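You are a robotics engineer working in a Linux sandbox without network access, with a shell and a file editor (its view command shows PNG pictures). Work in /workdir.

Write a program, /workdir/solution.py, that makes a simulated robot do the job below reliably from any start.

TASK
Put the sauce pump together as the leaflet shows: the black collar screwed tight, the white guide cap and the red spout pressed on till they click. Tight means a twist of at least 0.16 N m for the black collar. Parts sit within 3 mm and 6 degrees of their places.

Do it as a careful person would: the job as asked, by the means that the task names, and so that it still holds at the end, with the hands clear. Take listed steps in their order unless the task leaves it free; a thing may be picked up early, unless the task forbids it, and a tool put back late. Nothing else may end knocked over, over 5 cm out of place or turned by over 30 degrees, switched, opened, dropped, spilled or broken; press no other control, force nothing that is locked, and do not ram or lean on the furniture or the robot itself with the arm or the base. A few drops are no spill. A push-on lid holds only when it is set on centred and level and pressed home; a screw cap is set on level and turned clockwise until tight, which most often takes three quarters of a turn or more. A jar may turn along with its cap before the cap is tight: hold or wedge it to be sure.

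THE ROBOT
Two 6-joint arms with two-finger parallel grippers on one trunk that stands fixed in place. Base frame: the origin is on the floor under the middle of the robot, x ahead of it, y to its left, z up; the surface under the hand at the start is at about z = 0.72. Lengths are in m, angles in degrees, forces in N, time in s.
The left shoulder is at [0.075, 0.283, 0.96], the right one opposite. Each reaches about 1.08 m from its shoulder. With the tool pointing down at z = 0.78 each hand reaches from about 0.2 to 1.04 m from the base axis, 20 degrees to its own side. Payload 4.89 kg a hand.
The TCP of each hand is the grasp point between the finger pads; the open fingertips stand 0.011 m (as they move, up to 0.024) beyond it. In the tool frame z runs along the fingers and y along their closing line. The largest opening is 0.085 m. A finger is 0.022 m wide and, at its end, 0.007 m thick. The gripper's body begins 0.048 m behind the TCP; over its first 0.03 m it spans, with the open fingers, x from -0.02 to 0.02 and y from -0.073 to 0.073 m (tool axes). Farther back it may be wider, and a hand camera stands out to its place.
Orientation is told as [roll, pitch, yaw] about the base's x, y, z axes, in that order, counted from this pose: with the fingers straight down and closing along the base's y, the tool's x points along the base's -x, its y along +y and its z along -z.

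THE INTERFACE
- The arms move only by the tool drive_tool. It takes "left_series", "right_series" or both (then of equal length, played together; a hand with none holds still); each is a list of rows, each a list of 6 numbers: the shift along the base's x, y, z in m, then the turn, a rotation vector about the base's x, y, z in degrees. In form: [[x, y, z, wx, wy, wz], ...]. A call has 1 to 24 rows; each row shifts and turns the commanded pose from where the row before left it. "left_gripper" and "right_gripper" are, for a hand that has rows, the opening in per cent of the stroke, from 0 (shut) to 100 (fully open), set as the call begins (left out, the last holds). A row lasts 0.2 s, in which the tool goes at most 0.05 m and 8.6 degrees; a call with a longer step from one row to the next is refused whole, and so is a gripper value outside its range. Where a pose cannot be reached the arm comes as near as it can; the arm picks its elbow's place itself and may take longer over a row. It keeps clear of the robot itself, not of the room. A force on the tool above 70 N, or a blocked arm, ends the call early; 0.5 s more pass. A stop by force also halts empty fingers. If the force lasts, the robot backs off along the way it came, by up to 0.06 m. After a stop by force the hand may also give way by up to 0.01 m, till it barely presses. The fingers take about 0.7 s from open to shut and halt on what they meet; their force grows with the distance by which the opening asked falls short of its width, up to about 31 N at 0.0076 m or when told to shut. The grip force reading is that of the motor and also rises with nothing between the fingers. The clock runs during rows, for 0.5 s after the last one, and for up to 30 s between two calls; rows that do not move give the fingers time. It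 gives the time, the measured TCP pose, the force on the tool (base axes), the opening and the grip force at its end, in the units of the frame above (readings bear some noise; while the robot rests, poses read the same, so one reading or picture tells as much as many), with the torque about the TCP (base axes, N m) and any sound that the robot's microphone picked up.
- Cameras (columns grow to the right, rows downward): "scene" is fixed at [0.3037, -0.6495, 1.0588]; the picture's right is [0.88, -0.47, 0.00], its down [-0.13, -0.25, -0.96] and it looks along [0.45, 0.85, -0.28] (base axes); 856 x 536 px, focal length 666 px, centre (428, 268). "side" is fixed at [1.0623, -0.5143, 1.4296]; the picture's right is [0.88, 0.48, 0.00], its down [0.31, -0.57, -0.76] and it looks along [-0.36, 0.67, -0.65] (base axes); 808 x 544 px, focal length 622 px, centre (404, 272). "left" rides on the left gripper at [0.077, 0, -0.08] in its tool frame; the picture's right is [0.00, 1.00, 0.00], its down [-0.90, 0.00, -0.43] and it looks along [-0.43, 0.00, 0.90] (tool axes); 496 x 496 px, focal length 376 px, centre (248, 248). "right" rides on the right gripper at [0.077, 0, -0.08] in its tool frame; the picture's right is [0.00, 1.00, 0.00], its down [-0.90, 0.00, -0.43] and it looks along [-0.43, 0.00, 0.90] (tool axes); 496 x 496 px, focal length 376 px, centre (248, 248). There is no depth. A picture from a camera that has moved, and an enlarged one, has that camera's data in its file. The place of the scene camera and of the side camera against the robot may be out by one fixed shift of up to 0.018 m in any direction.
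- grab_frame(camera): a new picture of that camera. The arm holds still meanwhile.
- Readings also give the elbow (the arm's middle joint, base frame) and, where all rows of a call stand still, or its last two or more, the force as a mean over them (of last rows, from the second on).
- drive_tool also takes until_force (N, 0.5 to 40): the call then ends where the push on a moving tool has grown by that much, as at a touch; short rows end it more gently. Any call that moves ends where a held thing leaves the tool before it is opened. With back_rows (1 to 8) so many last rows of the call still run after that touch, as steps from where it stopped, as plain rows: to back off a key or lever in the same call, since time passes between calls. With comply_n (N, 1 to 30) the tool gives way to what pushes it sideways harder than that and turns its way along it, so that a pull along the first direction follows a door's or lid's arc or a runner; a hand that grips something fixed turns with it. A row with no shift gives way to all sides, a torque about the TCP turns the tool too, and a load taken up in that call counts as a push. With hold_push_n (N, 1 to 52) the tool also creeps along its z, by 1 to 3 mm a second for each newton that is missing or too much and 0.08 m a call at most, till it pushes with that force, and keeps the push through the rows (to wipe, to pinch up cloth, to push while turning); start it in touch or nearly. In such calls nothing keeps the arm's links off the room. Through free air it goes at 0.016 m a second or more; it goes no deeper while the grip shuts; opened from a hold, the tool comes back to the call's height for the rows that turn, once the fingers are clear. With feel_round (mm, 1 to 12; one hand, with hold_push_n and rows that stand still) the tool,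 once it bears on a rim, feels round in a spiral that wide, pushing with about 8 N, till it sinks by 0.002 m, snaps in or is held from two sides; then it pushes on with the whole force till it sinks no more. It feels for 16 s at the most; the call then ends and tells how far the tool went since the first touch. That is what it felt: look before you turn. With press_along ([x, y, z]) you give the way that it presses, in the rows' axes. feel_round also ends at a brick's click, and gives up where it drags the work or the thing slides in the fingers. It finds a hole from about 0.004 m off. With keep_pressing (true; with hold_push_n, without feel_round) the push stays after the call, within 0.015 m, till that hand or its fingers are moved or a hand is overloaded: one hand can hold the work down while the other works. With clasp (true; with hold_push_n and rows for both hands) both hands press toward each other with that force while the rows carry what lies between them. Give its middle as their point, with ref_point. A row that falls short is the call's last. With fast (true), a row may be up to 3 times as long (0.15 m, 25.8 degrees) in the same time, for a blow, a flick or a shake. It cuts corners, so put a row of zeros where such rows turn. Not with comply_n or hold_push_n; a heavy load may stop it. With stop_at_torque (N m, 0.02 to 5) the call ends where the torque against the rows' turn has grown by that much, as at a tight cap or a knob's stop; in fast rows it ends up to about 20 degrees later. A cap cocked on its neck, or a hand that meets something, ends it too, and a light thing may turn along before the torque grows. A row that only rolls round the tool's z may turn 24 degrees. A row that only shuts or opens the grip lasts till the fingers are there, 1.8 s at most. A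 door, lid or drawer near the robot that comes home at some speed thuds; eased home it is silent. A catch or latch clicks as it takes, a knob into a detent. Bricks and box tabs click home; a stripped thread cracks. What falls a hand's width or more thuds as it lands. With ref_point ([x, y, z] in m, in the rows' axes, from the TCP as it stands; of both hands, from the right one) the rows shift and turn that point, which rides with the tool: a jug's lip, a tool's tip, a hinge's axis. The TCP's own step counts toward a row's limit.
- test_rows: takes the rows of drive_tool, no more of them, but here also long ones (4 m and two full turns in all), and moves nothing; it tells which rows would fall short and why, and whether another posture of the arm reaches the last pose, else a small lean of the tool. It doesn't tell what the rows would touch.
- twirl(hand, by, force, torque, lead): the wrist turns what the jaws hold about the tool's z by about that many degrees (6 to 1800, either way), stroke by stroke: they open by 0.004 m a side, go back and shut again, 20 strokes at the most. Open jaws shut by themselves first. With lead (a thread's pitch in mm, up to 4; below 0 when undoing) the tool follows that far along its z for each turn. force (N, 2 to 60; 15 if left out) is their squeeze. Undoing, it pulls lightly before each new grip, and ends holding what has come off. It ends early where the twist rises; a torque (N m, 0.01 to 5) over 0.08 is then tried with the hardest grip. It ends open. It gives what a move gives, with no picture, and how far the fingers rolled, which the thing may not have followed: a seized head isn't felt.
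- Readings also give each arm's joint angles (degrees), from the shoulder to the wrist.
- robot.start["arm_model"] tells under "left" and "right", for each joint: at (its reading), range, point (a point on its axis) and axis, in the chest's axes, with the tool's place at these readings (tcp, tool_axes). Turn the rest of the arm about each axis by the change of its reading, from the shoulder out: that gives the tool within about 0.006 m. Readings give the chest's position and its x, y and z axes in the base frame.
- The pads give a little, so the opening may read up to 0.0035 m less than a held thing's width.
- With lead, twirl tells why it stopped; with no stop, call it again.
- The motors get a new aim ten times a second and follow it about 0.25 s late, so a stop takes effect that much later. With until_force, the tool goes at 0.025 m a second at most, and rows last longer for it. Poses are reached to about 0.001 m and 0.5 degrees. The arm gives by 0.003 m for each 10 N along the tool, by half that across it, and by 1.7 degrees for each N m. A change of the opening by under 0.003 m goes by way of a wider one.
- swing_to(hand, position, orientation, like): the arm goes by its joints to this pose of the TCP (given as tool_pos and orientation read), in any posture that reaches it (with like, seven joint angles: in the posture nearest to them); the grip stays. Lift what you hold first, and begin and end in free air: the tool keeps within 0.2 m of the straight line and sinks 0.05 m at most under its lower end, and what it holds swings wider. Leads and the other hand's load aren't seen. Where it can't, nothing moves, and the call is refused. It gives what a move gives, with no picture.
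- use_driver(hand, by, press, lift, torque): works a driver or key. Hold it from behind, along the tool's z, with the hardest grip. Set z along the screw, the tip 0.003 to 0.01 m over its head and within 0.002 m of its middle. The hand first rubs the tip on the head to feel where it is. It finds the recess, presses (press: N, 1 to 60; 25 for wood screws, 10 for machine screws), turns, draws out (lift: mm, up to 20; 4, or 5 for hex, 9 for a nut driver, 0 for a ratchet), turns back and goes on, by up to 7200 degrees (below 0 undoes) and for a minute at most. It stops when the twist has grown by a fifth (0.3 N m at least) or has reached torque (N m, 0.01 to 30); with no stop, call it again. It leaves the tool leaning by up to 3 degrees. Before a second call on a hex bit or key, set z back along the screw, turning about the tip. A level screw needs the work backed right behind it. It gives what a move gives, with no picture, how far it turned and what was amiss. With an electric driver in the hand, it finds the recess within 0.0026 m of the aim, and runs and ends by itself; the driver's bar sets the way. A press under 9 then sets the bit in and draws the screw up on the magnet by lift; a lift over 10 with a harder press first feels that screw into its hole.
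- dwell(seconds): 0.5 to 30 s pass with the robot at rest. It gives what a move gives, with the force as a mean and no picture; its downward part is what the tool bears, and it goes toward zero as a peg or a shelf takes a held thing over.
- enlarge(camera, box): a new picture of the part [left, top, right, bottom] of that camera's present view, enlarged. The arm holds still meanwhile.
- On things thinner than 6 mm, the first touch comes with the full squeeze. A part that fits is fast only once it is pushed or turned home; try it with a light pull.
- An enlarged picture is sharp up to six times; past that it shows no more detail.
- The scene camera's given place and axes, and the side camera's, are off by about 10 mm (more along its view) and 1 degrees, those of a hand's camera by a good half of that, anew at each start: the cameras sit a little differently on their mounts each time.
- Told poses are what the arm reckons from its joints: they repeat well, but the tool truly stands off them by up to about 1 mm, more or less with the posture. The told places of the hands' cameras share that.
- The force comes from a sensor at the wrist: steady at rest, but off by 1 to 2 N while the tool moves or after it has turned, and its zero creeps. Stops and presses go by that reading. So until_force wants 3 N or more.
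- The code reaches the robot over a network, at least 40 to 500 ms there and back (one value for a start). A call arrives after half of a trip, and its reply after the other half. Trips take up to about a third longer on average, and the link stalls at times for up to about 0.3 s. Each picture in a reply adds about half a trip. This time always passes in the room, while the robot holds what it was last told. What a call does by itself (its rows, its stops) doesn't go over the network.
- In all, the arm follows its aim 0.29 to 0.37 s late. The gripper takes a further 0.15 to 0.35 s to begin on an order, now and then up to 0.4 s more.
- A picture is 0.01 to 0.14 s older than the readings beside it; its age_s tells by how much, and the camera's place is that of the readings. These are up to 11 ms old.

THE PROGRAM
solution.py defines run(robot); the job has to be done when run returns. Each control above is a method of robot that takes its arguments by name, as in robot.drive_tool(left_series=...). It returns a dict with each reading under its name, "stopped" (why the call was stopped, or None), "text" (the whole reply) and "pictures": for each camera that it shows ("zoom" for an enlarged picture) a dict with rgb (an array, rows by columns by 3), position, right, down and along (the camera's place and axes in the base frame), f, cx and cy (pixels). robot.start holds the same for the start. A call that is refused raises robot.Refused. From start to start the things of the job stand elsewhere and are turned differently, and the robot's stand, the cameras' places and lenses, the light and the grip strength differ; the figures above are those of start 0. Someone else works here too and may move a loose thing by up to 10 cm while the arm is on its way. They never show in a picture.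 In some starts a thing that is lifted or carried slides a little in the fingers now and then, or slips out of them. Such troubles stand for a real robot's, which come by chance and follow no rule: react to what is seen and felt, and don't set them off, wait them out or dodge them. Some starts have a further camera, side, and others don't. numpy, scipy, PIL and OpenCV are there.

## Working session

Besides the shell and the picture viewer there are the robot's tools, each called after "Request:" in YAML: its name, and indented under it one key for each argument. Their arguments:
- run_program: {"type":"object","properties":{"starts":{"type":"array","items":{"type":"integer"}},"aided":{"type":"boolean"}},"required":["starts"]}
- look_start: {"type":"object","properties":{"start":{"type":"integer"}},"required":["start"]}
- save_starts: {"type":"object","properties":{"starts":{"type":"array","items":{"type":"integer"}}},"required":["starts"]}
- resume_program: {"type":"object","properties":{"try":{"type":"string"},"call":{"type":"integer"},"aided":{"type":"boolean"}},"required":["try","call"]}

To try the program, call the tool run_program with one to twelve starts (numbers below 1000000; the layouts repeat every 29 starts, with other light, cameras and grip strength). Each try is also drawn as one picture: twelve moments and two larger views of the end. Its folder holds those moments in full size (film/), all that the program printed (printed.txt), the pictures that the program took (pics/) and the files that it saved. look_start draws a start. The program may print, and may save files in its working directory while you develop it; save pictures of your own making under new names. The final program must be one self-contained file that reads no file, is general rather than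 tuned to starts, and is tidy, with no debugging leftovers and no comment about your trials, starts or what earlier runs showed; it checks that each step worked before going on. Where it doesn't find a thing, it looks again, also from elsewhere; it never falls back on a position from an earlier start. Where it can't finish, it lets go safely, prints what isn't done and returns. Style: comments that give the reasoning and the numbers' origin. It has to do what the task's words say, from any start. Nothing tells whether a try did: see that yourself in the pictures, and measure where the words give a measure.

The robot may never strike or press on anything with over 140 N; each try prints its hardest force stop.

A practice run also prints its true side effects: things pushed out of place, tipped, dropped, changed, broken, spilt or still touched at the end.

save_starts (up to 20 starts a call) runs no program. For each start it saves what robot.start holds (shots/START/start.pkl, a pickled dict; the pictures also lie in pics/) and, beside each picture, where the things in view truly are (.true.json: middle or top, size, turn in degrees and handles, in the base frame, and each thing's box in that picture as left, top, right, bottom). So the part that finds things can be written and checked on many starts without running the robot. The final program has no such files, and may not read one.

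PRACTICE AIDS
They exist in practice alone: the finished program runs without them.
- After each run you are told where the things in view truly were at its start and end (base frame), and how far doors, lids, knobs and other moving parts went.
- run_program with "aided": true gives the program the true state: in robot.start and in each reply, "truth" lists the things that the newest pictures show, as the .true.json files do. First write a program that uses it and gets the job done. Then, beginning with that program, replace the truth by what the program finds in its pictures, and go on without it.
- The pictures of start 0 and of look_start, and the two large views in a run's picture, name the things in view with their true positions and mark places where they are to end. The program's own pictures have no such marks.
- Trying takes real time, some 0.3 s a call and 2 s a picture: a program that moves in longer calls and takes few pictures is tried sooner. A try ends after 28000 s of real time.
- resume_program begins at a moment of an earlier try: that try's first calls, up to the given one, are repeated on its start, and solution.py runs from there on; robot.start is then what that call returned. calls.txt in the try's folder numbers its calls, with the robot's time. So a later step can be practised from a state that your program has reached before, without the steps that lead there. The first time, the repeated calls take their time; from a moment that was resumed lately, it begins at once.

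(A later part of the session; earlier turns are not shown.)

```bash
cd /workdir; wc -l src/*.py; ls runs | tail -30
```

```text
   172 src/a_base.py
   118 src/b_solids.py
   253 src/c_views.py
   129 src/d_parts.py
   205 src/e_arm.py
   176 src/f_plan.py
   225 src/g_scene.py
   749 src/h_job.py
  2027 total
020_start31
020_start33
020_start43
020_start5
021_start0
022_start10
022_start12
022_start13
022_start15
022_start16
022_start17
022_start18
022_start31
022_start43
022_start6
022_start7
022_start8
023_start0
024_start29
024_start30
024_start32
024_start34
024_start35
024_start37
024_start39
024_start41
024_start42
024_start44
024_start46
024_start48
```

```bash
cd /workdir; cat src/h_job.py
```

```text
# ---------------------------------------------------------------- the job

LOOK = 0.055        # a part is halted this far over its mate, so that the camera sees both
STAGING = 3.0       # the cost of setting a part down on the way, to grip it anew
# A right fit has half or more of its edges borne out, a wrong one a third at most. The spring shows only
# where a coil touches its outline, the black collar has little contrast, and the pot's rim is much like the lid's.
SURE = {name: 0.4 for name in SHAPES} | {"spring": 0.25, "collar": 0.33, "lid": 0.55}
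CLEAR = 0.6         # a fit that is poorer than this may be only half right
# Where a part that has caught is tried next, in mm along and across the camera's view, which tells depth least well.
PECKS = [(-1, 0), (1, 0), (0, 0.8), (0, -0.8), (-2.2, 0), (2.2, 0), (0, 2), (0, -2)]
PARK = {"left": (0.42, 0.42, 1.1), "right": (0.42, -0.42, 1.1)}
# Places, leans and rolls from which the hand cameras see the whole table, each spot from several sides.
OUTLOOKS = {
    "left": [((0.52, 0.36, 1.12), -10, 35), ((0.66, 0.16, 1.1), 0, 15), ((0.8, 0.42, 1.1), -5, 0),
             ((0.94, 0.46, 1.08), 35, -150), ((0.92, 0.16, 1.08), 35, 150)],
    "right": [((0.4, 0.0, 1.12), -15, -40), ((0.5, -0.22, 1.1), -10, -25), ((0.78, -0.18, 1.1), 0, -15),
              ((0.7, -0.08, 1.1), 15, 150)],
}
MEETINGS = [(x, y, z) for x in (0.5, 0.62, 0.74) for y in (-0.1, 0.05, 0.2) for z in (0.97, 1.07)]     # of the two hands
# Until the things are found, anything up to the leaflet's height may stand anywhere.
UNKNOWN = (Shape([Box((0.3, -1, 0), (2, 1, TABLE + 0.27))]), np.eye(4))


class Plan(NamedTuple):
    cost: float
    arm: Arm
    tool: np.ndarray
    opening: float
    direct: bool        # whether the part can be fitted from this grip


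def level_freedom(name, pose):
    """How far off the pose of a thing may be whose height and tilt are known; the arm itself errs by 1 mm."""
    upward = np.abs(pose[2, :3])
    return np.r_[0.003 - 0.002 * upward, 2 * upward * (1, 1, name not in STEPS or STEPS[name].period > 0)]


class Job:
    def __init__(self, robot):
        self.robot = robot
        self.arms = [Arm(robot, "left"), Arm(robot, "right")]
        self.poses = {}         # where each thing is, but for the one in a hand
        self.doubts = {name: [] for name in SHAPES}     # places at which a close look did not show it
        self.mishaps = {name: [] for name in STEPS}     # tool poses at which it could not be gripped
        self.lookouts = {}      # for each part offered to the pump: the arm, and a pose to look at it from
        self.fast = set()       # parts that have clicked or been screwed, and must not be pulled at
        self.fitted = []
        self.origins = {}       # where each part was last picked up from the table
        self.table = None
        self.level = TABLE      # of the pot's foot, as the hand that is fitting a part sees it
        self.fixtures = [TRUNK, UNKNOWN]
        self.surveys = 0
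        self.dragged = False

    # -------- moving about

    def things(self, *without):
        return [(SHAPES[name], pose) for name, pose in self.poses.items() if name not in without]

    def other(self, arm):
        return self.arms[arm is self.arms[0]]

    def obstacles(self, arm, *without):
        """What an arm has to keep clear of while the other one is parked."""
        other = self.other(arm)
        return self.things(*without) + self.fixtures + other.body(other.facing(PARK[other.hand]))

    def go(self, arm, goal, opening=None):
        other = self.other(arm)
        things = self.things() + self.fixtures + other.body(other.pose)
        arm.follow(route(arm, goal, things, arm.opening if opening is None else opening), opening=opening)
        if np.linalg.norm(difference(arm.pose, goal)[:3]) > 0.005:
            raise Trouble(f"the {arm.hand} hand fell short of its goal")

    @staticmethod
    def is_parked(arm):
        return np.linalg.norm(arm.pose[:3, 3] - PARK[arm.hand]) < 0.01

    def park(self, arm):
        if not self.is_parked(arm):
            self.go(arm, arm.facing(PARK[arm.hand]))

    def travel(self, arm, goal, opening=None):
        self.park(self.other(arm))
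        self.go(arm, goal, opening)

    # -------- finding and measuring

    def calibrate(self):
        for arm in self.arms:
            arm.calibrate()
            for outlook in OUTLOOKS[arm.hand]:      # the pads may need another background to show well
                if arm.mount_share < 0.8:
                    self.travel(arm, arm.facing(*outlook), 0.085)
                    arm.calibrate()

    def survey(self):
        """Looks over the table, each time from somewhat other places, and finds all things anew."""
        aside = 0.04 * heading(137 * self.surveys) * (self.surveys > 0)
        self.surveys += 1
        cameras = []
        for arm in sorted(self.arms, key=self.is_parked):
            cameras.append([])
            for position, lean, roll in OUTLOOKS[arm.hand]:
                try:
                    self.travel(arm, arm.facing(position + aside, lean, roll), None if arm.load else 0.085)
                    cameras[-1].append(arm.look())
                except NoWay:
                    continue
        search, earlier, self.poses = Search(cameras), self.poses, {}
        self.table = search.table
        # A part that was lost comes last, so that nothing else is taken for it.
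        for name in sorted(COLOURS, key=lambda name: name not in earlier and name in self.origins):
            if name not in {*self.fitted, *self.fast, *(arm.load for arm in self.arms)}:
                pose = search.find(name, earlier.get(name), self.doubts[name], self.surveys > 1)
                if pose is None and name not in STEPS:
                    pose = earlier.get(name)
                if pose is not None:
                    self.poses[name] = pose
                if pose is not None and name == "pot":
                    self.move_pump(pose)
                search.know(self.things())
        if "leaflet" in self.poses:
            self.fixtures = [TRUNK, *search.room(self.poses["leaflet"])]

    def move_pump(self, pot):
        """Sets the pot's pose, upright on the table. What is fitted goes along with it."""
        self.poses["pot"] = frame(turn(UP, bearing(pot[:3, 0])), np.r_[pot[:2, 3], self.level])
        for name in {*self.fitted, *self.fast}:
            self.poses[name] = self.place(name, STEPS[name].home)

    def fit(self, name, pose, views, freedom, span):
        """The pose near this one that the views bear out best, and how well."""
        shape = SHAPES[name]
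        others = self.things(name) + [(SHAPES[arm.load], arm.pose @ arm.held) for arm in self.arms if arm.load not in (None, name)]
        fits = fit_widely(shape, pose, views, freedom, span, others)
        # Of fits that are about as good, the one that is nearer to what was expected is the likelier.
        ways = np.linalg.norm([apply(found, shape.middle) - apply(pose, shape.middle) for found, _ in fits], axis=1)
        return fits[np.argmax([share for _, share in fits] - np.minimum(0.3 * (ways / span) ** 2, 0.1))]

    def measure(self, name, pose, views, freedom, span):
        found, share = self.fit(name, pose, views, freedom, span)
        if share < SURE[name]:
            raise Unseen(f"the {name} is not where it was expected")
        return found

    def look_at(self, arm, name, pose, freedom, span):
        """The pose of a thing as an enlarged picture shows it."""
        return self.measure(name, pose, [arm.look(apply(pose, SHAPES[name].corners), span + 0.006)], freedom, span)

    def close_looks(self, name, views):
        """Arms and tool poses for a close look at a part, best first: unhindered, and unlike the views so far."""
        middle, way = apply(self.poses[name], SHAPES[name].middle), 0.17 + SHAPES[name].extent
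        marks, looks = apply(self.poses[name], SHAPES[name].corners[::5]) + 0.002 * UP, []
        for arm in self.arms:
            # The part is to show near the middle of the picture, a little over the fingers.
            tools = np.array([arm.facing(middle, lean, roll) @ frame(origin=-apply(MOUNT, (0, -0.1 * way, way)))
                              for lean in range(-15, 61, 15) for roll in range(0, 360, 30)])
            costs, joints = rate(arm, tools, np.tile(-0.02 * UP, (len(tools), 1, 1)), hand_balls(0.085), self.obstacles(arm))
            costs += effort(arm.joints, joints) + 0.3 * (arm.hand == "right") + 2 * (bool(views) and self.is_parked(arm))
            for cost, tool in zip(costs[np.isfinite(costs)], tools[np.isfinite(costs)]):
                eye = apply(tool, MOUNT[:3, 3])
                hidden = np.any([shape.hides(apply(inverse(at), marks), apply(inverse(at), eye)) for shape, at in self.things(name)], 0)
                apart = min([angle_between(eye - middle, view.eye - middle) for view in views] + [30])
                looks.append((cost + 5 * hidden.mean() + abs(angle_between(eye - middle, UP) - 28) / 20 - apart / 8, arm, tool))
        return [look[1:] for look in sorted(looks, key=lambda look: look[0])]

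    def close_views(self, name, count):
        """Enlarged views of a thing from this many sides."""
        views = []
        for _ in range(count):
            for arm, tool in self.close_looks(name, views)[:5]:
                with contextlib.suppress(NoWay):
                    self.travel(arm, tool, 0.085)
                    views.append(arm.look(apply(self.poses[name], SHAPES[name].corners), 0.016))
                    break
        return views

    def evidence(self, name, pose, share, views):
        """How much speaks for a fit: the edge points that are borne out, less those that are not."""
        return (share - 0.45) * sum(len(view.outline(SHAPES[name], pose, 4, self.things(name))[0]) for view in views)

    def inspect(self, name):
        """Measures a loose part from close by and from two sides, which tells its height and its tilt."""
        shape, pose, views = SHAPES[name], self.poses[name], self.close_views(name, 2)
        starts = [pose]
        if name in TWO_SIDED and self.surveys > 1:      # a survey hardly tells which way up it has landed
            starts.append(pose @ turned_about(shape.middle, [1, 0, 0], 180))
        fits = [self.fit(name, start, views, freedom_of(name), 0.01) for start in starts]
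        found, share = max(fits, key=lambda fit: self.evidence(name, *fit, views))
        if share < SURE[name]:
            self.doubts[name].append(apply(pose, shape.middle))
            raise Unseen(f"the {name} is not where it was expected")
        flat = self.flat(name, found)
        self.poses[name] = found if flat is None else self.fit(name, flat, views, level_freedom(name, flat), 0.003)[0]

    def flat(self, name, pose):
        """A part that nearly rests flat on the table or a board does so exactly: that pose, or None."""
        shape, up = SHAPES[name], pose[2, :3]       # the vertical in the part's own axes
        ups = [rest[2, :3] for rest in rests(name)]
        if not STEPS[name].period:                  # a round part may lie on any side
            ups = [turn(UP, bearing(up) - bearing(other)) @ other for other in ups]
        best = min(ups, key=lambda other: angle_between(other, up))
        axes, middle = pose[:3, :3] @ align(best, up), apply(pose, shape.middle)
        height = apply(resting(name, axes), shape.middle)[2]
        levels = level_under(apply(pose, shape.corners), self.things())
        level = levels[np.argmin(np.abs(levels + height - middle[2]))]
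        leaning = np.degrees(PLATE / np.ptp(shape.corners @ axes[:2].T, axis=0).max())      # as it would on a board's edge
        limit = min(0.6 * leaning, 6) if np.ptp(levels) else 7
        if angle_between(best, up) < limit and abs(middle[2] - level - height) < 0.006:
            return frame(axes, np.r_[middle[:2], level + height] - axes @ shape.middle)
        return None

    def search_pump(self, name):
        """Seeks a lost part on the pump's lid and foot plate, where only its edges can give it away."""
        shape, pot, others, views = SHAPES[name], self.poses["pot"], self.things(name), self.close_views("pot", 3)
        tiles = np.vstack([lattice(0.028, 0.028, 0.056) + (SEAT, 0, PLATE + 0.003), lattice(0.028, 0.056, 0.056) + 0.107 * UP])
        shifts, scores, poses = lattice(0.004, 0.012, 0.012) @ pot[:3, :3].T, [], []
        for (posture, turns), tile in itertools.product(postures(name, True), apply(pot, tiles)):
            for angle in turns:
                pose = frame(turn(UP, angle), tile) @ posture
                matches = match_shifts(shape, pose, shifts, views, 0.004, others)
                poses.append(shifted(pose, shifts[np.argmax(matches)]))
                scores.append(matches.max())
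        poses = np.array(poses)
        inside = clearance(placed(poses, load_balls(name, np.eye(4))), others) < -0.005
        places = poses[:, :3, :] @ np.r_[shape.middle, 1]
        fits = [self.fit(name, poses[k], views, freedom_of(name), 0.008)
                for k in best_apart(np.where(inside, -np.inf, scores), places, 0.01, 6)]
        pose, share = max(fits, key=lambda fit: fit[1], default=(None, 0))
        if share < SURE[name] + 0.1:
            raise Unseen(f"the {name} is nowhere to be seen")
        self.poses[name] = pose

    def locate(self, name):
        """Measures a loose part where the survey has shown it, or else seeks it on the pump if it has been dropped."""
        try:
            if name not in self.poses:
                raise Unseen(f"the {name} is nowhere to be seen")
            self.inspect(name)
        except Unseen:
            if name not in self.origins or "lid" not in self.fitted:
                raise
            self.search_pump(name)
            self.inspect(name)

    def measure_load(self, arm):
        """Measures the held part; tells whether it has slid or swung in the fingers."""
        name, before = arm.load, arm.pose @ arm.held
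        freedom = np.array([0.003, 0.003, 0.003, *[4 * (name != "ball")] * 2, 3 * bool(STEPS[name].period)])
        pose, share = before, SURE[name]
        for times, span in ((1, 0.007), (3, 0.018)):
            if share < CLEAR:
                views = [arm.look(apply(before, SHAPES[name].corners), span + 0.006)]
                pose, share = max((pose, share), self.fit(name, before, views, times * freedom, span), key=lambda fit: fit[1])
        if pose is before:
            raise Unseen(f"the {name} does not show in the fingers")
        arm.held = inverse(arm.pose) @ pose
        return np.linalg.norm(pose[:3, 3] - before[:3, 3]) > 0.003 or angle_between(pose[:3, 2], before[:3, 2]) > 3

    def measure_pump(self, arm):
        """Measures the pump in the very posture for fitting the held part, so that the arm's own error
        drops out. Returns how far the rod's tip leans aside, if the part goes over it."""
< truncated lines 266-458 >
....held))
        with contextlib.suppress(Unseen):       # the touch will tell when it is down
            self.measure_load(arm)
        if not arm.touch(shifted(pose, UP * 0.006) @ inverse(arm.held)):
            arm.touch(shifted(pose, -UP * 0.012) @ inverse(arm.held), 3.5, 0.0015)
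        self.let_go(arm)

    def fetch(self, name):
        """Gets a part into a hand in a grip that serves for fitting it; returns that arm."""
        for moves in range(4):
            self.unload()
            self.locate(name)
            plan = self.plan(name, STAGING * (1 + 3 * moves))
            if not plan:
                self.make_room(name)
                continue
            with contextlib.suppress(NoWay):        # the next plan avoids this grip
                self.pick(name, plan)
                if plan.direct:
                    return plan.arm
        raise Trouble(f"the {name} cannot be held the right way")

    def hindrances(self):
        """For how many parts the pot stands badly: too far for a hand to come from straight above, or in their way."""
        collar = self.place("collar", STEPS["collar"].entry + LOOK + 0.03)[:3, 3]
        count = int(all(arm.kinematics.margin(arm.kinematics.solve(arm.facing(collar)))[0] < 6 for arm in self.arms))
        for name in STEPS:
            if name in self.poses and np.linalg.norm(self.poses[name][:3, 3] - self.poses["pot"][:3, 3]) < 0.22:
                others = [other for other in STEPS if other != name]
                count += not self.plan(name, 0, others) and bool(self.plan(name, 0, others + ["pot"]))
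        return count

    def draw_pot_near(self):
        """If the pot stands badly, draws it by one of its walls a little way to where it stands better."""
        pot, arm, least, best = self.poses["pot"], self.arms[0], self.hindrances(), None
        inward = bearing(arm.kinematics.base - pot[:3, 3])
        things = self.things("pot")

        def gaps(shift):
            return np.array([gap(SHAPES["pot"], shifted(pot, shift), *thing) for thing in things])

        # Less than 5 cm, so that it is still in its place.
        for shift in [way * heading(inward + angle) for way in (0.042, 0.028) for angle in (0, 25, -25, 50, -50, 80, -80)]:
            if least and all(np.all(gaps(shift * share) >= np.minimum(gaps(0), 0.004)) for share in (0.25, 0.5, 0.75, 1)):
                self.poses["pot"] = shifted(pot, shift)
                count = self.hindrances()
                if count < least:
                    least, best = count, shift
        self.poses["pot"] = pot
        if best is None:
            return
        tools = np.array([pot @ frame(turn(UP, side)) @ frame(origin=(along, 0.0585, 0.108))
                          @ frame(turn([0, 1, 0], lean) @ turn(UP, flip) @ TOOL_DOWN)
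                          for side in range(0, 360, 90) for along in (0, -0.02, 0.02) for lean in (0, -15, 15) for flip in (0, 180)])
        ways = np.tile([0.02 * UP, HOVER * UP, best, best + HOVER * UP], (len(tools), 1, 1))
        costs, joints = rate(arm, tools, ways, hand_balls(0.025, 0.003), self.obstacles(arm, "pot"))
        # A pull through the pot's middle does not turn it.
        costs += effort(arm.joints, joints) + 50 * np.abs(np.cross(tools[:, :3, 3] - pot[:3, 3], unit(best))[:, 2])
        if np.isfinite(costs).any():
            self.drag(arm, tools[np.argmin(costs)], best)

    def drag(self, arm, tool, shift):
        wall = inverse(self.poses["pot"]) @ tool
        self.travel(arm, shifted(tool, UP * 0.1), 0.025)
        self.measure_pot(arm, 0.005)
        tool = self.poses["pot"] @ wall
        arm.move(shifted(tool, UP * 0.03))
        if not arm.touch(tool):
            arm.open_to(0)
            self.dragged = arm.opening > 0.0015     # the wall is 3 mm thick
        if self.dragged:
            arm.move(shifted(tool, shift), 0.004)
            arm.open_to(0.025)
            self.move_pump(arm.pose @ inverse(wall))
        arm.lift(0.1)
        if not self.dragged:
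            raise Trouble("the fingers missed the pot's wall")
        self.measure_pot(arm, 0.012)

    def measure_pot(self, arm, span):
        pot = self.poses["pot"]
        self.move_pump(self.look_at(arm, "pot", pot, level_freedom("pot", pot) * span / 0.005, span))

    # -------- fitting

    def height(self, pose):
        return pose[2, 3] - self.poses["pot"][2, 3]

    def overlook(self, arm, tool):
        """The nearest pose to this one at which the held part hides little of its mate."""
        mate, back = STEPS[arm.load].mate, bearing(-tool[:3, 0])
        tools = np.array([tool] + [shifted(tool, way * heading(back + angle)) for way in (0.015, 0.03, 0.05, 0.08)
                                   for angle in (0, 45, -45, 90, -90, 135, -135, 180)])
        hand = np.vstack([hand_balls(arm.opening), load_balls(arm.load, arm.held)])
        able = np.isfinite(rate(arm, tools, np.tile(-0.01 * UP, (len(tools), 1, 1)), hand, self.obstacles(arm), 0.2)[0])
        seen = able * [len(arm.preview(tool).outline(SHAPES[mate], self.poses[mate], 2, self.things(mate))[0]) for tool in tools]
        return tools[np.argmax(seen >= 0.7 * seen.max())]

    def lower(self, arm, tool, depth):
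        """Lowers the held part along tool(height); tells whether it has got to this depth."""
        name, step = arm.load, STEPS[arm.load]
        heights, end = [min(self.height(arm.pose @ arm.held), step.entry + LOOK)], depth - 0.004 * (not step.drop)
        while heights[-1] > end:
            # A stop takes effect 0.33 s late: at 1 mm a row that adds 5 N, which no part minds.
            ticklish = any(abs(heights[-1] - spot) < 0.009 for spot in (step.entry, step.entry - 0.015, depth))
            heights.append(max(heights[-1] - (0.001 if ticklish else 0.004), end))
        touched = arm.follow([tool(height) for height in heights], until_force=6)
        if name in CLICKING and "snap" not in arm.heard and self.height(arm.pose @ arm.held) < depth + 0.007:
            arm.touch(shifted(arm.aim, -UP * 0.012), 12, 0.001)     # from 22 N on, the fingers would slide
        if name in CLICKING and "snap" in arm.heard:
            return True
        if not touched or self.height(arm.pose @ arm.held) > depth + 0.003:
            self.measure_load(arm)
        return self.height(arm.pose @ arm.held) < depth + (0.0015 if name in CLICKING else 0.003)

    def insert(self, arm):
        """Lines the held part up with the pump, lowers it into its place and lets go."""
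        name, step = arm.load, STEPS[arm.load]
        depth = THREAD_START if name == "collar" else step.home + step.drop

        def tool(height):
            share = np.clip((height - step.entry + 0.04) / 0.025, 0, 1)     # a part on the rod draws it upright
            return shifted(self.place(name, height) @ spin, aside + share * lean) @ inverse(arm.held)

        aside = lean = np.zeros(3)
        for _ in range(3):
            pose = self.choose_place(arm, [self.place(name, depth)], step.period or 5, step.entry - depth + LOOK)
            spin = frame((inverse(self.place(name)) @ pose)[:3, :3])
            self.lookouts[name] = arm, inverse(self.poses["pot"]) @ shifted(tool(depth), UP * HOVER)
            self.travel(arm, self.overlook(arm, tool(step.entry + LOOK)))
            if not self.measure_load(arm):
                break
        lean = self.measure_pump(arm)
        arm.move(tool(step.entry + LOOK))
        along = unit(arm.pose[:3, 0] * (1, 1, 0))
        pecks = [(x * along + y * np.cross(UP, along)) / 1000 for x, y in PECKS]
        for _ in range(14):
            arm.heard = ""
            if self.lower(arm, tool, depth):
                break
            push = arm.force
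            arm.lift(0.006, 0.003)
            push = (push - arm.force) * (1, 1, 0)
            # A chamfer pushes the part toward the hole; at rest the readings scatter by about 0.4 N.
            guided = np.linalg.norm(push) > 1.2 and np.linalg.norm(aside) < 0.0035
            aside = aside + 0.001 * unit(push) if guided else pecks.pop(0) if pecks else np.zeros(3)
        else:
            raise Trouble(f"the {name} does not go on")
        if name in CLICKING + ("collar",):
            self.fast.add(name)
        self.let_go(arm)

    def clasp_collar(self, arm, height):
        """Sets the open hand upright around the collar, whose foot is at this height."""
        width = STEPS["collar"].width
        axes = align(arm.aim[:3, 2], -UP) @ arm.aim[:3, :3]
        if arm.touch(frame(axes, self.place("collar", height + fingertip(width))[:3, 3]), opening=width + 0.013):
            raise Trouble("the fingers met something on their way to the collar")

    def screw(self):
        """Turns the collar until the twist has been reached twice running, each time with a new grip."""
        arm, rolled, stops = self.go_to_lookout("collar"), 0, 0
        start = self.height(self.poses["collar"])
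        while stops < 2:
            if rolled > 2.5 * THREAD_TURN:
                raise Trouble("the collar does not get tight")
            # The hand creeps up while it twirls, so it is set back every two strokes.
            self.clasp_collar(arm, max(start - rolled / 360 * THREAD_PITCH / 1000, STEPS["collar"].home))
            turned, tight = arm.twirl(60 if stops else 310)
            rolled, stops = rolled + max(turned, 30), (stops + 1) * tight
        arm.lift(HOVER)

    def aim_spout(self):
        """Turns the spout, which is on but has swung aside, toward the cup."""
        arm, width = self.go_to_lookout("spout"), STEPS["spout"].width
        axis = self.place("spout")
        back = axis @ frame(turn(UP, -bearing((inverse(axis) @ self.poses["spout"])[:3, 0]))) @ inverse(axis)
        tool = shifted(self.poses["pot"] @ self.lookouts["spout"][1], -UP * (HOVER - 0.001))
        arm.move(shifted(inverse(back) @ tool, UP * 0.045))
        if arm.touch(inverse(back) @ tool):
            raise Trouble("the fingers met something on their way to the spout")
        arm.open_to(width - 0.008)
        arm.move(tool, stop_at_torque=0.2)
        arm.release(width + 0.01)
        arm.lift(HOVER)

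    def go_to_lookout(self, name):
        arm, tool = self.lookouts[name]
        tool = self.poses["pot"] @ tool
        if STEPS[name].drop:        # the camera has to look straight down the barrel
            eye = self.place(name, STEPS[name].entry + 0.15)
            tools = spun(eye, TURNS) @ frame(TOOL_DOWN) @ frame(origin=-arm.mount[:3, 3])
            costs, joints = rate(arm, tools, np.tile(-0.01 * UP, (len(tools), 1, 1)), hand_balls(arm.opening), self.obstacles(arm))
            tool = tools[np.argmin(costs + effort(arm.joints, joints))]
        if np.linalg.norm(difference(arm.pose, tool)[:3]) > 0.015:
            self.travel(arm, tool, max(arm.opening, STEPS[name].width + 0.01))
        return arm

    def check(self, name):
        """Looks whether a part that has been let go sits in its place."""
        arm, step = self.go_to_lookout(name), STEPS[name]
        home = self.place(name, step.home)
        around = apply(home, SHAPES[name].corners)
        around[:, 2] = np.maximum(around[:, 2], around[:, 2].max() - 0.05)
        views = [arm.look(around, 0.012)]
        if name in SUNK:
            shape, bar = SUNK[name]
            return max(share for _, share in fit_widely(shape, home, views, [0.002, 0.002, 0, 0, 0, 0], 0.004, ())) > bar
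        freedom = np.array([0.002, 0.002, 0.003, 2, 2, 3 * bool(step.period)])
        pose, share = self.fit(name, home, views, freedom, 0.008)
        if share < CLEAR:       # it may have stuck a little higher up, and crooked
            stuck, better = self.fit(name, shifted(home, UP * 0.008), views, 3 * freedom, 0.012)
            if better > max(share, SURE[name]) + 0.1:
                pose, share = stuck, better
        if share < (0.67 if name == "cup" else SURE[name]):     # the empty seat matches the cup by 0.58
            return False
        self.poses[name] = pose
        miss = difference(home, self.poses[name])
        return np.linalg.norm(miss[:2]) < 0.003 and -0.005 < miss[2] < 0.003 and np.linalg.norm(miss[3:]) < 4

    def fit_part(self, name):
        # After trouble, a part that was being offered to the pump may have dropped into its place.
        offered = name in self.lookouts and not any(arm.load for arm in self.arms)
        if name not in self.fast and not (offered and self.check(name)):
            self.insert(self.fetch(name))
        if name == "collar":
            self.screw()
        if not self.check(name):
            if name == "spout" and name in self.fast and angle_between(self.poses[name][:3, 0], self.place(name)[:3, 0]) > 3:
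                self.aim_spout()
            raise Trouble(f"the {name} does not sit right")
        self.fitted.append(name)
        self.level = TABLE
        self.move_pump(self.poses["pot"])

    # -------- the whole

    def withdraw(self):
        """Takes the hands straight up out of whatever they were at."""
        for arm in self.arms:
            way = [pose for pose in straight(arm.aim, shifted(arm.aim, UP * (TABLE + 0.28 - arm.aim[2, 3])), 0.015)
                   if pose[2, 3] > arm.aim[2, 3] and arm.kinematics.margin(arm.kinematics.solve(pose))[0] > 0]
            if way and not arm.load:
                arm.open_to(arm.opening + 0.008)
            arm.follow(way)

    def unload(self):
        for arm in self.arms:
            if arm.load:
                self.set_down(arm)

    def persist(self, what, action, *arguments):
        """Does a step; after trouble, looks over the table and tries again. Tells whether it got done."""
        for attempt in range(8):
            try:
                if attempt:
                    self.withdraw()
                    with contextlib.suppress(NoWay):        # a survey may yet show room for the part
                        self.unload()
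                    self.survey()
                action(*arguments)
                return True
            except Trouble as trouble:
                print(f"{what}: {trouble}")
        return False

    def prepare(self):
        if not self.surveys:
            self.calibrate()
            self.survey()
        if "pot" not in self.poses:
            raise Trouble("the pot is nowhere to be seen")
        if not self.dragged:
            self.draw_pot_near()

    def leave(self):
        self.unload()
        for arm in sorted(self.arms, key=lambda arm: arm.pose[2, 3]):
            self.park(arm)

    def work(self):
        if self.persist("looking round", self.prepare):
            for name in STEPS:
                if name not in self.fitted and not self.persist(name, self.fit_part, name):
                    break
        self.persist("leaving", self.leave)
        missing = [name for name in STEPS if name not in self.fitted]
        print("Not fitted: " + ", ".join(missing) if missing else "The pump is put together.")


def run(robot):
    Job(robot).work()
```

```bash
cd /workdir; sed -n 262,462p src/h_job.py
```

```text
    def measure_pump(self, arm):
        """Measures the pump in the very posture for fitting the held part, so that the arm's own error
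        drops out. Returns how far the rod's tip leans aside, if the part goes over it."""
        step = STEPS[arm.load]
        pose, mouth = self.poses[step.mate], self.place(arm.load, step.entry)[:3, 3]
        around = np.vstack([apply(pose, SHAPES[step.mate].corners), mouth])
        views = [arm.look(np.clip(around, mouth - 0.08, mouth + 0.08), 0.012)]
        freedom = level_freedom(step.mate, pose)
        try:
            found = self.measure(step.mate, pose, views, freedom, 0.005)
        except Unseen:      # the pot turns a little as the collar is tightened
            found = self.measure(step.mate, pose, views, freedom * (3, 3, 1, 1, 1, 3), 0.012)
        self.level = np.clip(self.level + found[2, 3] - pose[2, 3], TABLE - 0.004, TABLE + 0.004)
        self.move_pump(found @ inverse(pose) @ self.poses["pot"])
        if step.entry != ROD_TIP:
            return np.zeros(3)
        piston = self.poses["piston"]       # its short head lets the rod lean
        found = self.measure("piston", piston, views, [0.0005, 0.0005, 0, 3, 3, 0], 0.004)
        return apply(found, UP * 0.08) - apply(piston, UP * 0.08)

    # -------- choosing grips and places

    def place(self, name, height=None):
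        """The pose of a part at this height over its place; by default where the hand lets go of it."""
        step = STEPS[name]
        return self.poses["pot"] @ frame(origin=(step.across, 0, step.home + step.drop if height is None else height))

    def spots(self, name, pose):
        """Poses to stand a part in: on level places with room around them, well within the left arm's reach."""
        tops = height_map(self.things(name))
        radius = np.ptp(SHAPES[name].corners[:, 1]) / 2
        size = int(2 * (radius + 0.012) / CELL) + 1
        level = ndimage.maximum_filter(tops, size) == ndimage.minimum_filter(tops, size)
        room = ndimage.distance_transform_edt(tops < 0.009) * CELL - radius
        fit = level & (room > 0.025) & (ndimage.distance_transform_edt(self.table) * CELL > radius + 0.07)
        places = np.c_[CELLS[fit], TABLE + tops[fit]]
        reach = np.linalg.norm((places - self.arms[0].kinematics.base)[:, :2], axis=1)
        way = sum(np.linalg.norm((places - end[:3, 3])[:, :2], axis=1) for end in (pose, self.poses["pot"]))
        scores = np.minimum(room[fit], 0.1) - np.maximum(np.abs(reach - 0.62) - 0.15, 0) - 0.03 * way
        return [frame(origin=places[k]) for k in best_apart(scores, places, 0.08, 6)]

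    def plan(self, name, staging=STAGING, without=()):
        """The cheapest way to pick a part up so that it can be fitted, or stood up, or passed to the other hand."""
        step, pose = STEPS[name], self.poses[name]
        spins = TURNS + (0 if step.period else bearing(pose[2, :3]))        # the first has the fingers close level
        alike = (TURNS[:, None] - TURNS) % (step.period or 15) == 0
        spots, tilt, best = self.spots(name, pose), angle_between(pose[:3, 2], UP), None
        aims = {"fit": 0, "stand": staging, **({"pass": staging + 6} if tilt > 45 else {})}
        choices = [(cost + extra, aim, held, arm) for cost, fits, held in holds(name, tilt) for aim, extra in aims.items()
                   if fits or aim != "fit" for arm in self.arms]
        things = {arm: self.obstacles(arm, name, *without) for arm in self.arms}
        for cost, aim, held, arm in sorted(choices, key=lambda choice: choice[0]):
            if best and cost >= best.cost - 0.5:
                break
            tools = spun(pose, spins) @ inverse(held)
            narrow, joints = rate_picks(arm, name, tools, pose, 0.008, things[arm])
            if not np.isfinite(narrow).any():
                continue
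            wide = rate_picks(arm, name, tools, pose, 0.016, things[arm])[0]
            total = cost + np.minimum(wide, narrow + 1.5) + effort(arm.joints, joints)
            for mishap in self.mishaps[name]:       # a difference of 1 between the matrices is a turn of 41 degrees
                total += 4 * (np.linalg.norm(tools - mishap, axis=(1, 2)) < 1)
            for target in {"fit": [self.place(name)], "stand": spots, "pass": []}[aim]:
                rise = step.entry - step.home - step.drop + LOOK if aim == "fit" else HOVER
                places, ends = rate_places(arm, name, spun(target, spins) @ inverse(held), rise, things[arm])
                onward = np.where(alike | (aim != "fit"), places + effort(joints[:, None], ends), np.inf).min(1)
                if np.isfinite(total + onward).any():
                    break
            total += 0 if aim == "pass" else onward
            for k in np.argsort(total):
                if total[k] < (best.cost if best else np.inf) and (aim != "pass" or takings(name, inverse(tools[k]) @ pose)):
                    opening = step.width + (0.016 if wide[k] < narrow[k] + 1.5 else 0.008)
                    best = Plan(total[k], arm, tools[k], opening, aim == "fit")
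        return best

    def choose_place(self, arm, targets, period, rise):
        """Of these poses for the held part, turned about the vertical by any multiple of the period, the handiest."""
        things = self.obstacles(arm)
        for target in targets:
            middle = apply(target, SHAPES[arm.load].middle * UP)
            poses = np.array([turned_about(middle, UP, angle) @ target for angle in range(0, 360, period)])
            costs, joints = rate_places(arm, arm.load, poses @ inverse(arm.held), rise, things, reserve=0.2)
            if rise == HOVER:       # on the table, the part itself needs room too
                costs[clearance(placed(poses, load_balls(arm.load, np.eye(4))) + (0, 0, 0.007, 0), things) < 0] = np.inf
            if np.isfinite(costs).any():
                return poses[np.argmin(costs + effort(arm.joints, joints))]
        raise NoWay(f"the {arm.hand} hand cannot put the {arm.load} down")

    # -------- handling

    def make_room(self, name):
        """Sets aside a loose part that keeps the hands from this one."""
        def distance(other):
            return np.linalg.norm(self.poses[other][:3, 3] - self.poses[name][:3, 3])

        for other in sorted(set(STEPS) & set(self.poses) - {name, *self.fitted}, key=distance):
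            if distance(other) < 0.2 and self.plan(name, without=[other]):
                self.inspect(other)
                plan = self.plan(other, staging=0)
                if plan:
                    self.pick(other, plan)
                    return self.set_down(plan.arm)
        self.doubts[name].append(apply(self.poses[name], SHAPES[name].middle))
        raise Trouble(f"no hand can get at the {name}")

    @staticmethod
    def grasp(arm, name, pose, tool):
        """Takes the open hand the last way to the part at this pose, and shuts it."""
        width, opening = STEPS[name].width, arm.opening
        arm.move(back_off(tool, 0.045))
        if arm.touch(tool):
            arm.move(back_off(arm.pose, HOVER))
            raise Trouble(f"the fingers met something on their way to the {name}")
        arm.open_to(width - 0.008)      # 7.6 mm short of the width gives the full squeeze
        if abs(arm.opening - width) > 0.004:
            arm.open_to(opening)
            arm.move(back_off(arm.pose, HOVER))
            raise Trouble(f"the fingers missed the {name}")
        arm.load, arm.held = name, inverse(arm.pose) @ pose
        on_axis = apply(arm.held, UP * apply(inverse(arm.held), (0, 0, 0.01))[2])
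        arm.held[1, 3] -= on_axis[1]    # the fingers centre what they close on

    def pick(self, name, plan):
        arm = plan.arm
        held = inverse(plan.tool) @ self.poses[name]
        self.mishaps[name].append(plan.tool)        # unless it goes well
        self.travel(arm, back_off(plan.tool, HOVER), plan.opening)
        # A last look from here takes out the arm's own error, and tells if the part has been moved meanwhile.
        before = self.poses[name]
        try:
            self.poses[name] = self.look_at(arm, name, before, level_freedom(name, before), 0.005)
        except Unseen:
            if arm.preview(arm.pose).sees(apply(before, SHAPES[name].corners), self.things(name)).mean() > 0.4:
                raise
        self.grasp(arm, name, self.poses[name], self.poses[name] @ inverse(held))
        pose = self.poses.pop(name)
        self.doubts[name], self.mishaps[name] = [], []
        arm.lift(0.02, 0.007)
        if np.linalg.norm((pose - self.place(name))[:2, 3]) < 0.03:     # it is taken off the pump
            arm.lift(max(STEPS[name].entry - self.height(pose), 0))
        else:
            self.origins[name] = pose

    def let_go(self, arm):
        name = arm.load
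        self.poses[name] = arm.pose @ arm.held
        arm.release(STEPS[name].width + 0.01)
        arm.lift(HOVER)

    def meeting(self, giver):
        """Tool poses for the hand that holds a part and for the parked one that is to take it."""
        taker, width, options = self.other(giver), STEPS[giver.load].width, []
        things, hand = self.things() + self.fixtures, hand_balls(width + 0.016)
        gives = np.array([frame(axes, place) for axes in Rotation.random(300, 0).as_matrix() for place in MEETINGS])
        costs, joints = rate(giver, gives, approach(gives), hand, things, reserve=4)
        gives, costs = gives[np.isfinite(costs)], (costs + effort(giver.joints, joints))[np.isfinite(costs)]
        for rank, taking in enumerate(takings(giver.load, giver.held)):
            takes = gives @ taking
            total, joints = rate(taker, takes, approach(takes), hand, things, reserve=4)
            total += costs + effort(taker.joints, joints) + rank / 4
            options += [(total[k], gives[k], takes[k]) for k in np.argsort(total)[:4] if np.isfinite(total[k])]
        for _, give, take in sorted(options, key=lambda option: option[0]):
            with contextlib.suppress(NoWay):
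                route(giver, give, things + taker.body(taker.pose), width)
                route(taker, back_off(take, HOVER + 0.02), things + giver.body(give), width + 0.016)
                return give, take
        raise NoWay(f"the hands cannot meet with the {giver.load}")

    def hand_over(self, giver):
        """Passes the held part to the other hand, which takes it from its top."""
        taker, name = self.other(giver), giver.load
        self.park(taker)
        give, take = self.meeting(giver)
        self.go(giver, give)
        with contextlib.suppress(Unseen):       # the fingers have 8 mm to spare
            if self.measure_load(giver):
                raise Trouble(f"the {name} has slid in the fingers")
        self.go(taker, back_off(take, HOVER + 0.02), STEPS[name].width + 0.016)
        self.grasp(taker, name, giver.pose @ giver.held, take)
        giver.release(STEPS[name].width + 0.008)
        giver.move(back_off(giver.aim, HOVER + 0.02), 0.015)

    def set_down(self, arm):
        """Sets the held part down: upright where there is room if that can be, else as it was found, else as it is."""
        name, now = arm.load, arm.pose @ arm.held
        spots = self.spots(name, now)
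        try:
            pose = self.choose_place(arm, spots, 5, HOVER)
        except NoWay:
            if arm.held[2, 2] > -0.7:       # it is held from its side or its foot
                with contextlib.suppress(NoWay):
                    self.hand_over(arm)
                    return self.set_down(self.other(arm))
            as_it_is = [spot @ resting(name, TOOL_DOWN @ arm.held[:3, :3]) for spot in spots]
            pose = self.choose_place(arm, [self.origins.get(name, now)] + as_it_is, 5, HOVER)
        self.travel(arm, shifted(pose, UP * 0.03) @ inverse(arm.held))
        with contextlib.suppress(Unseen):       # the touch will tell when it is down
            self.measure_load(arm)
        if not arm.touch(shifted(pose, UP * 0.006) @ inverse(arm.held)):
            arm.touch(shifted(pose, -UP * 0.012) @ inverse(arm.held), 3.5, 0.0015)
```

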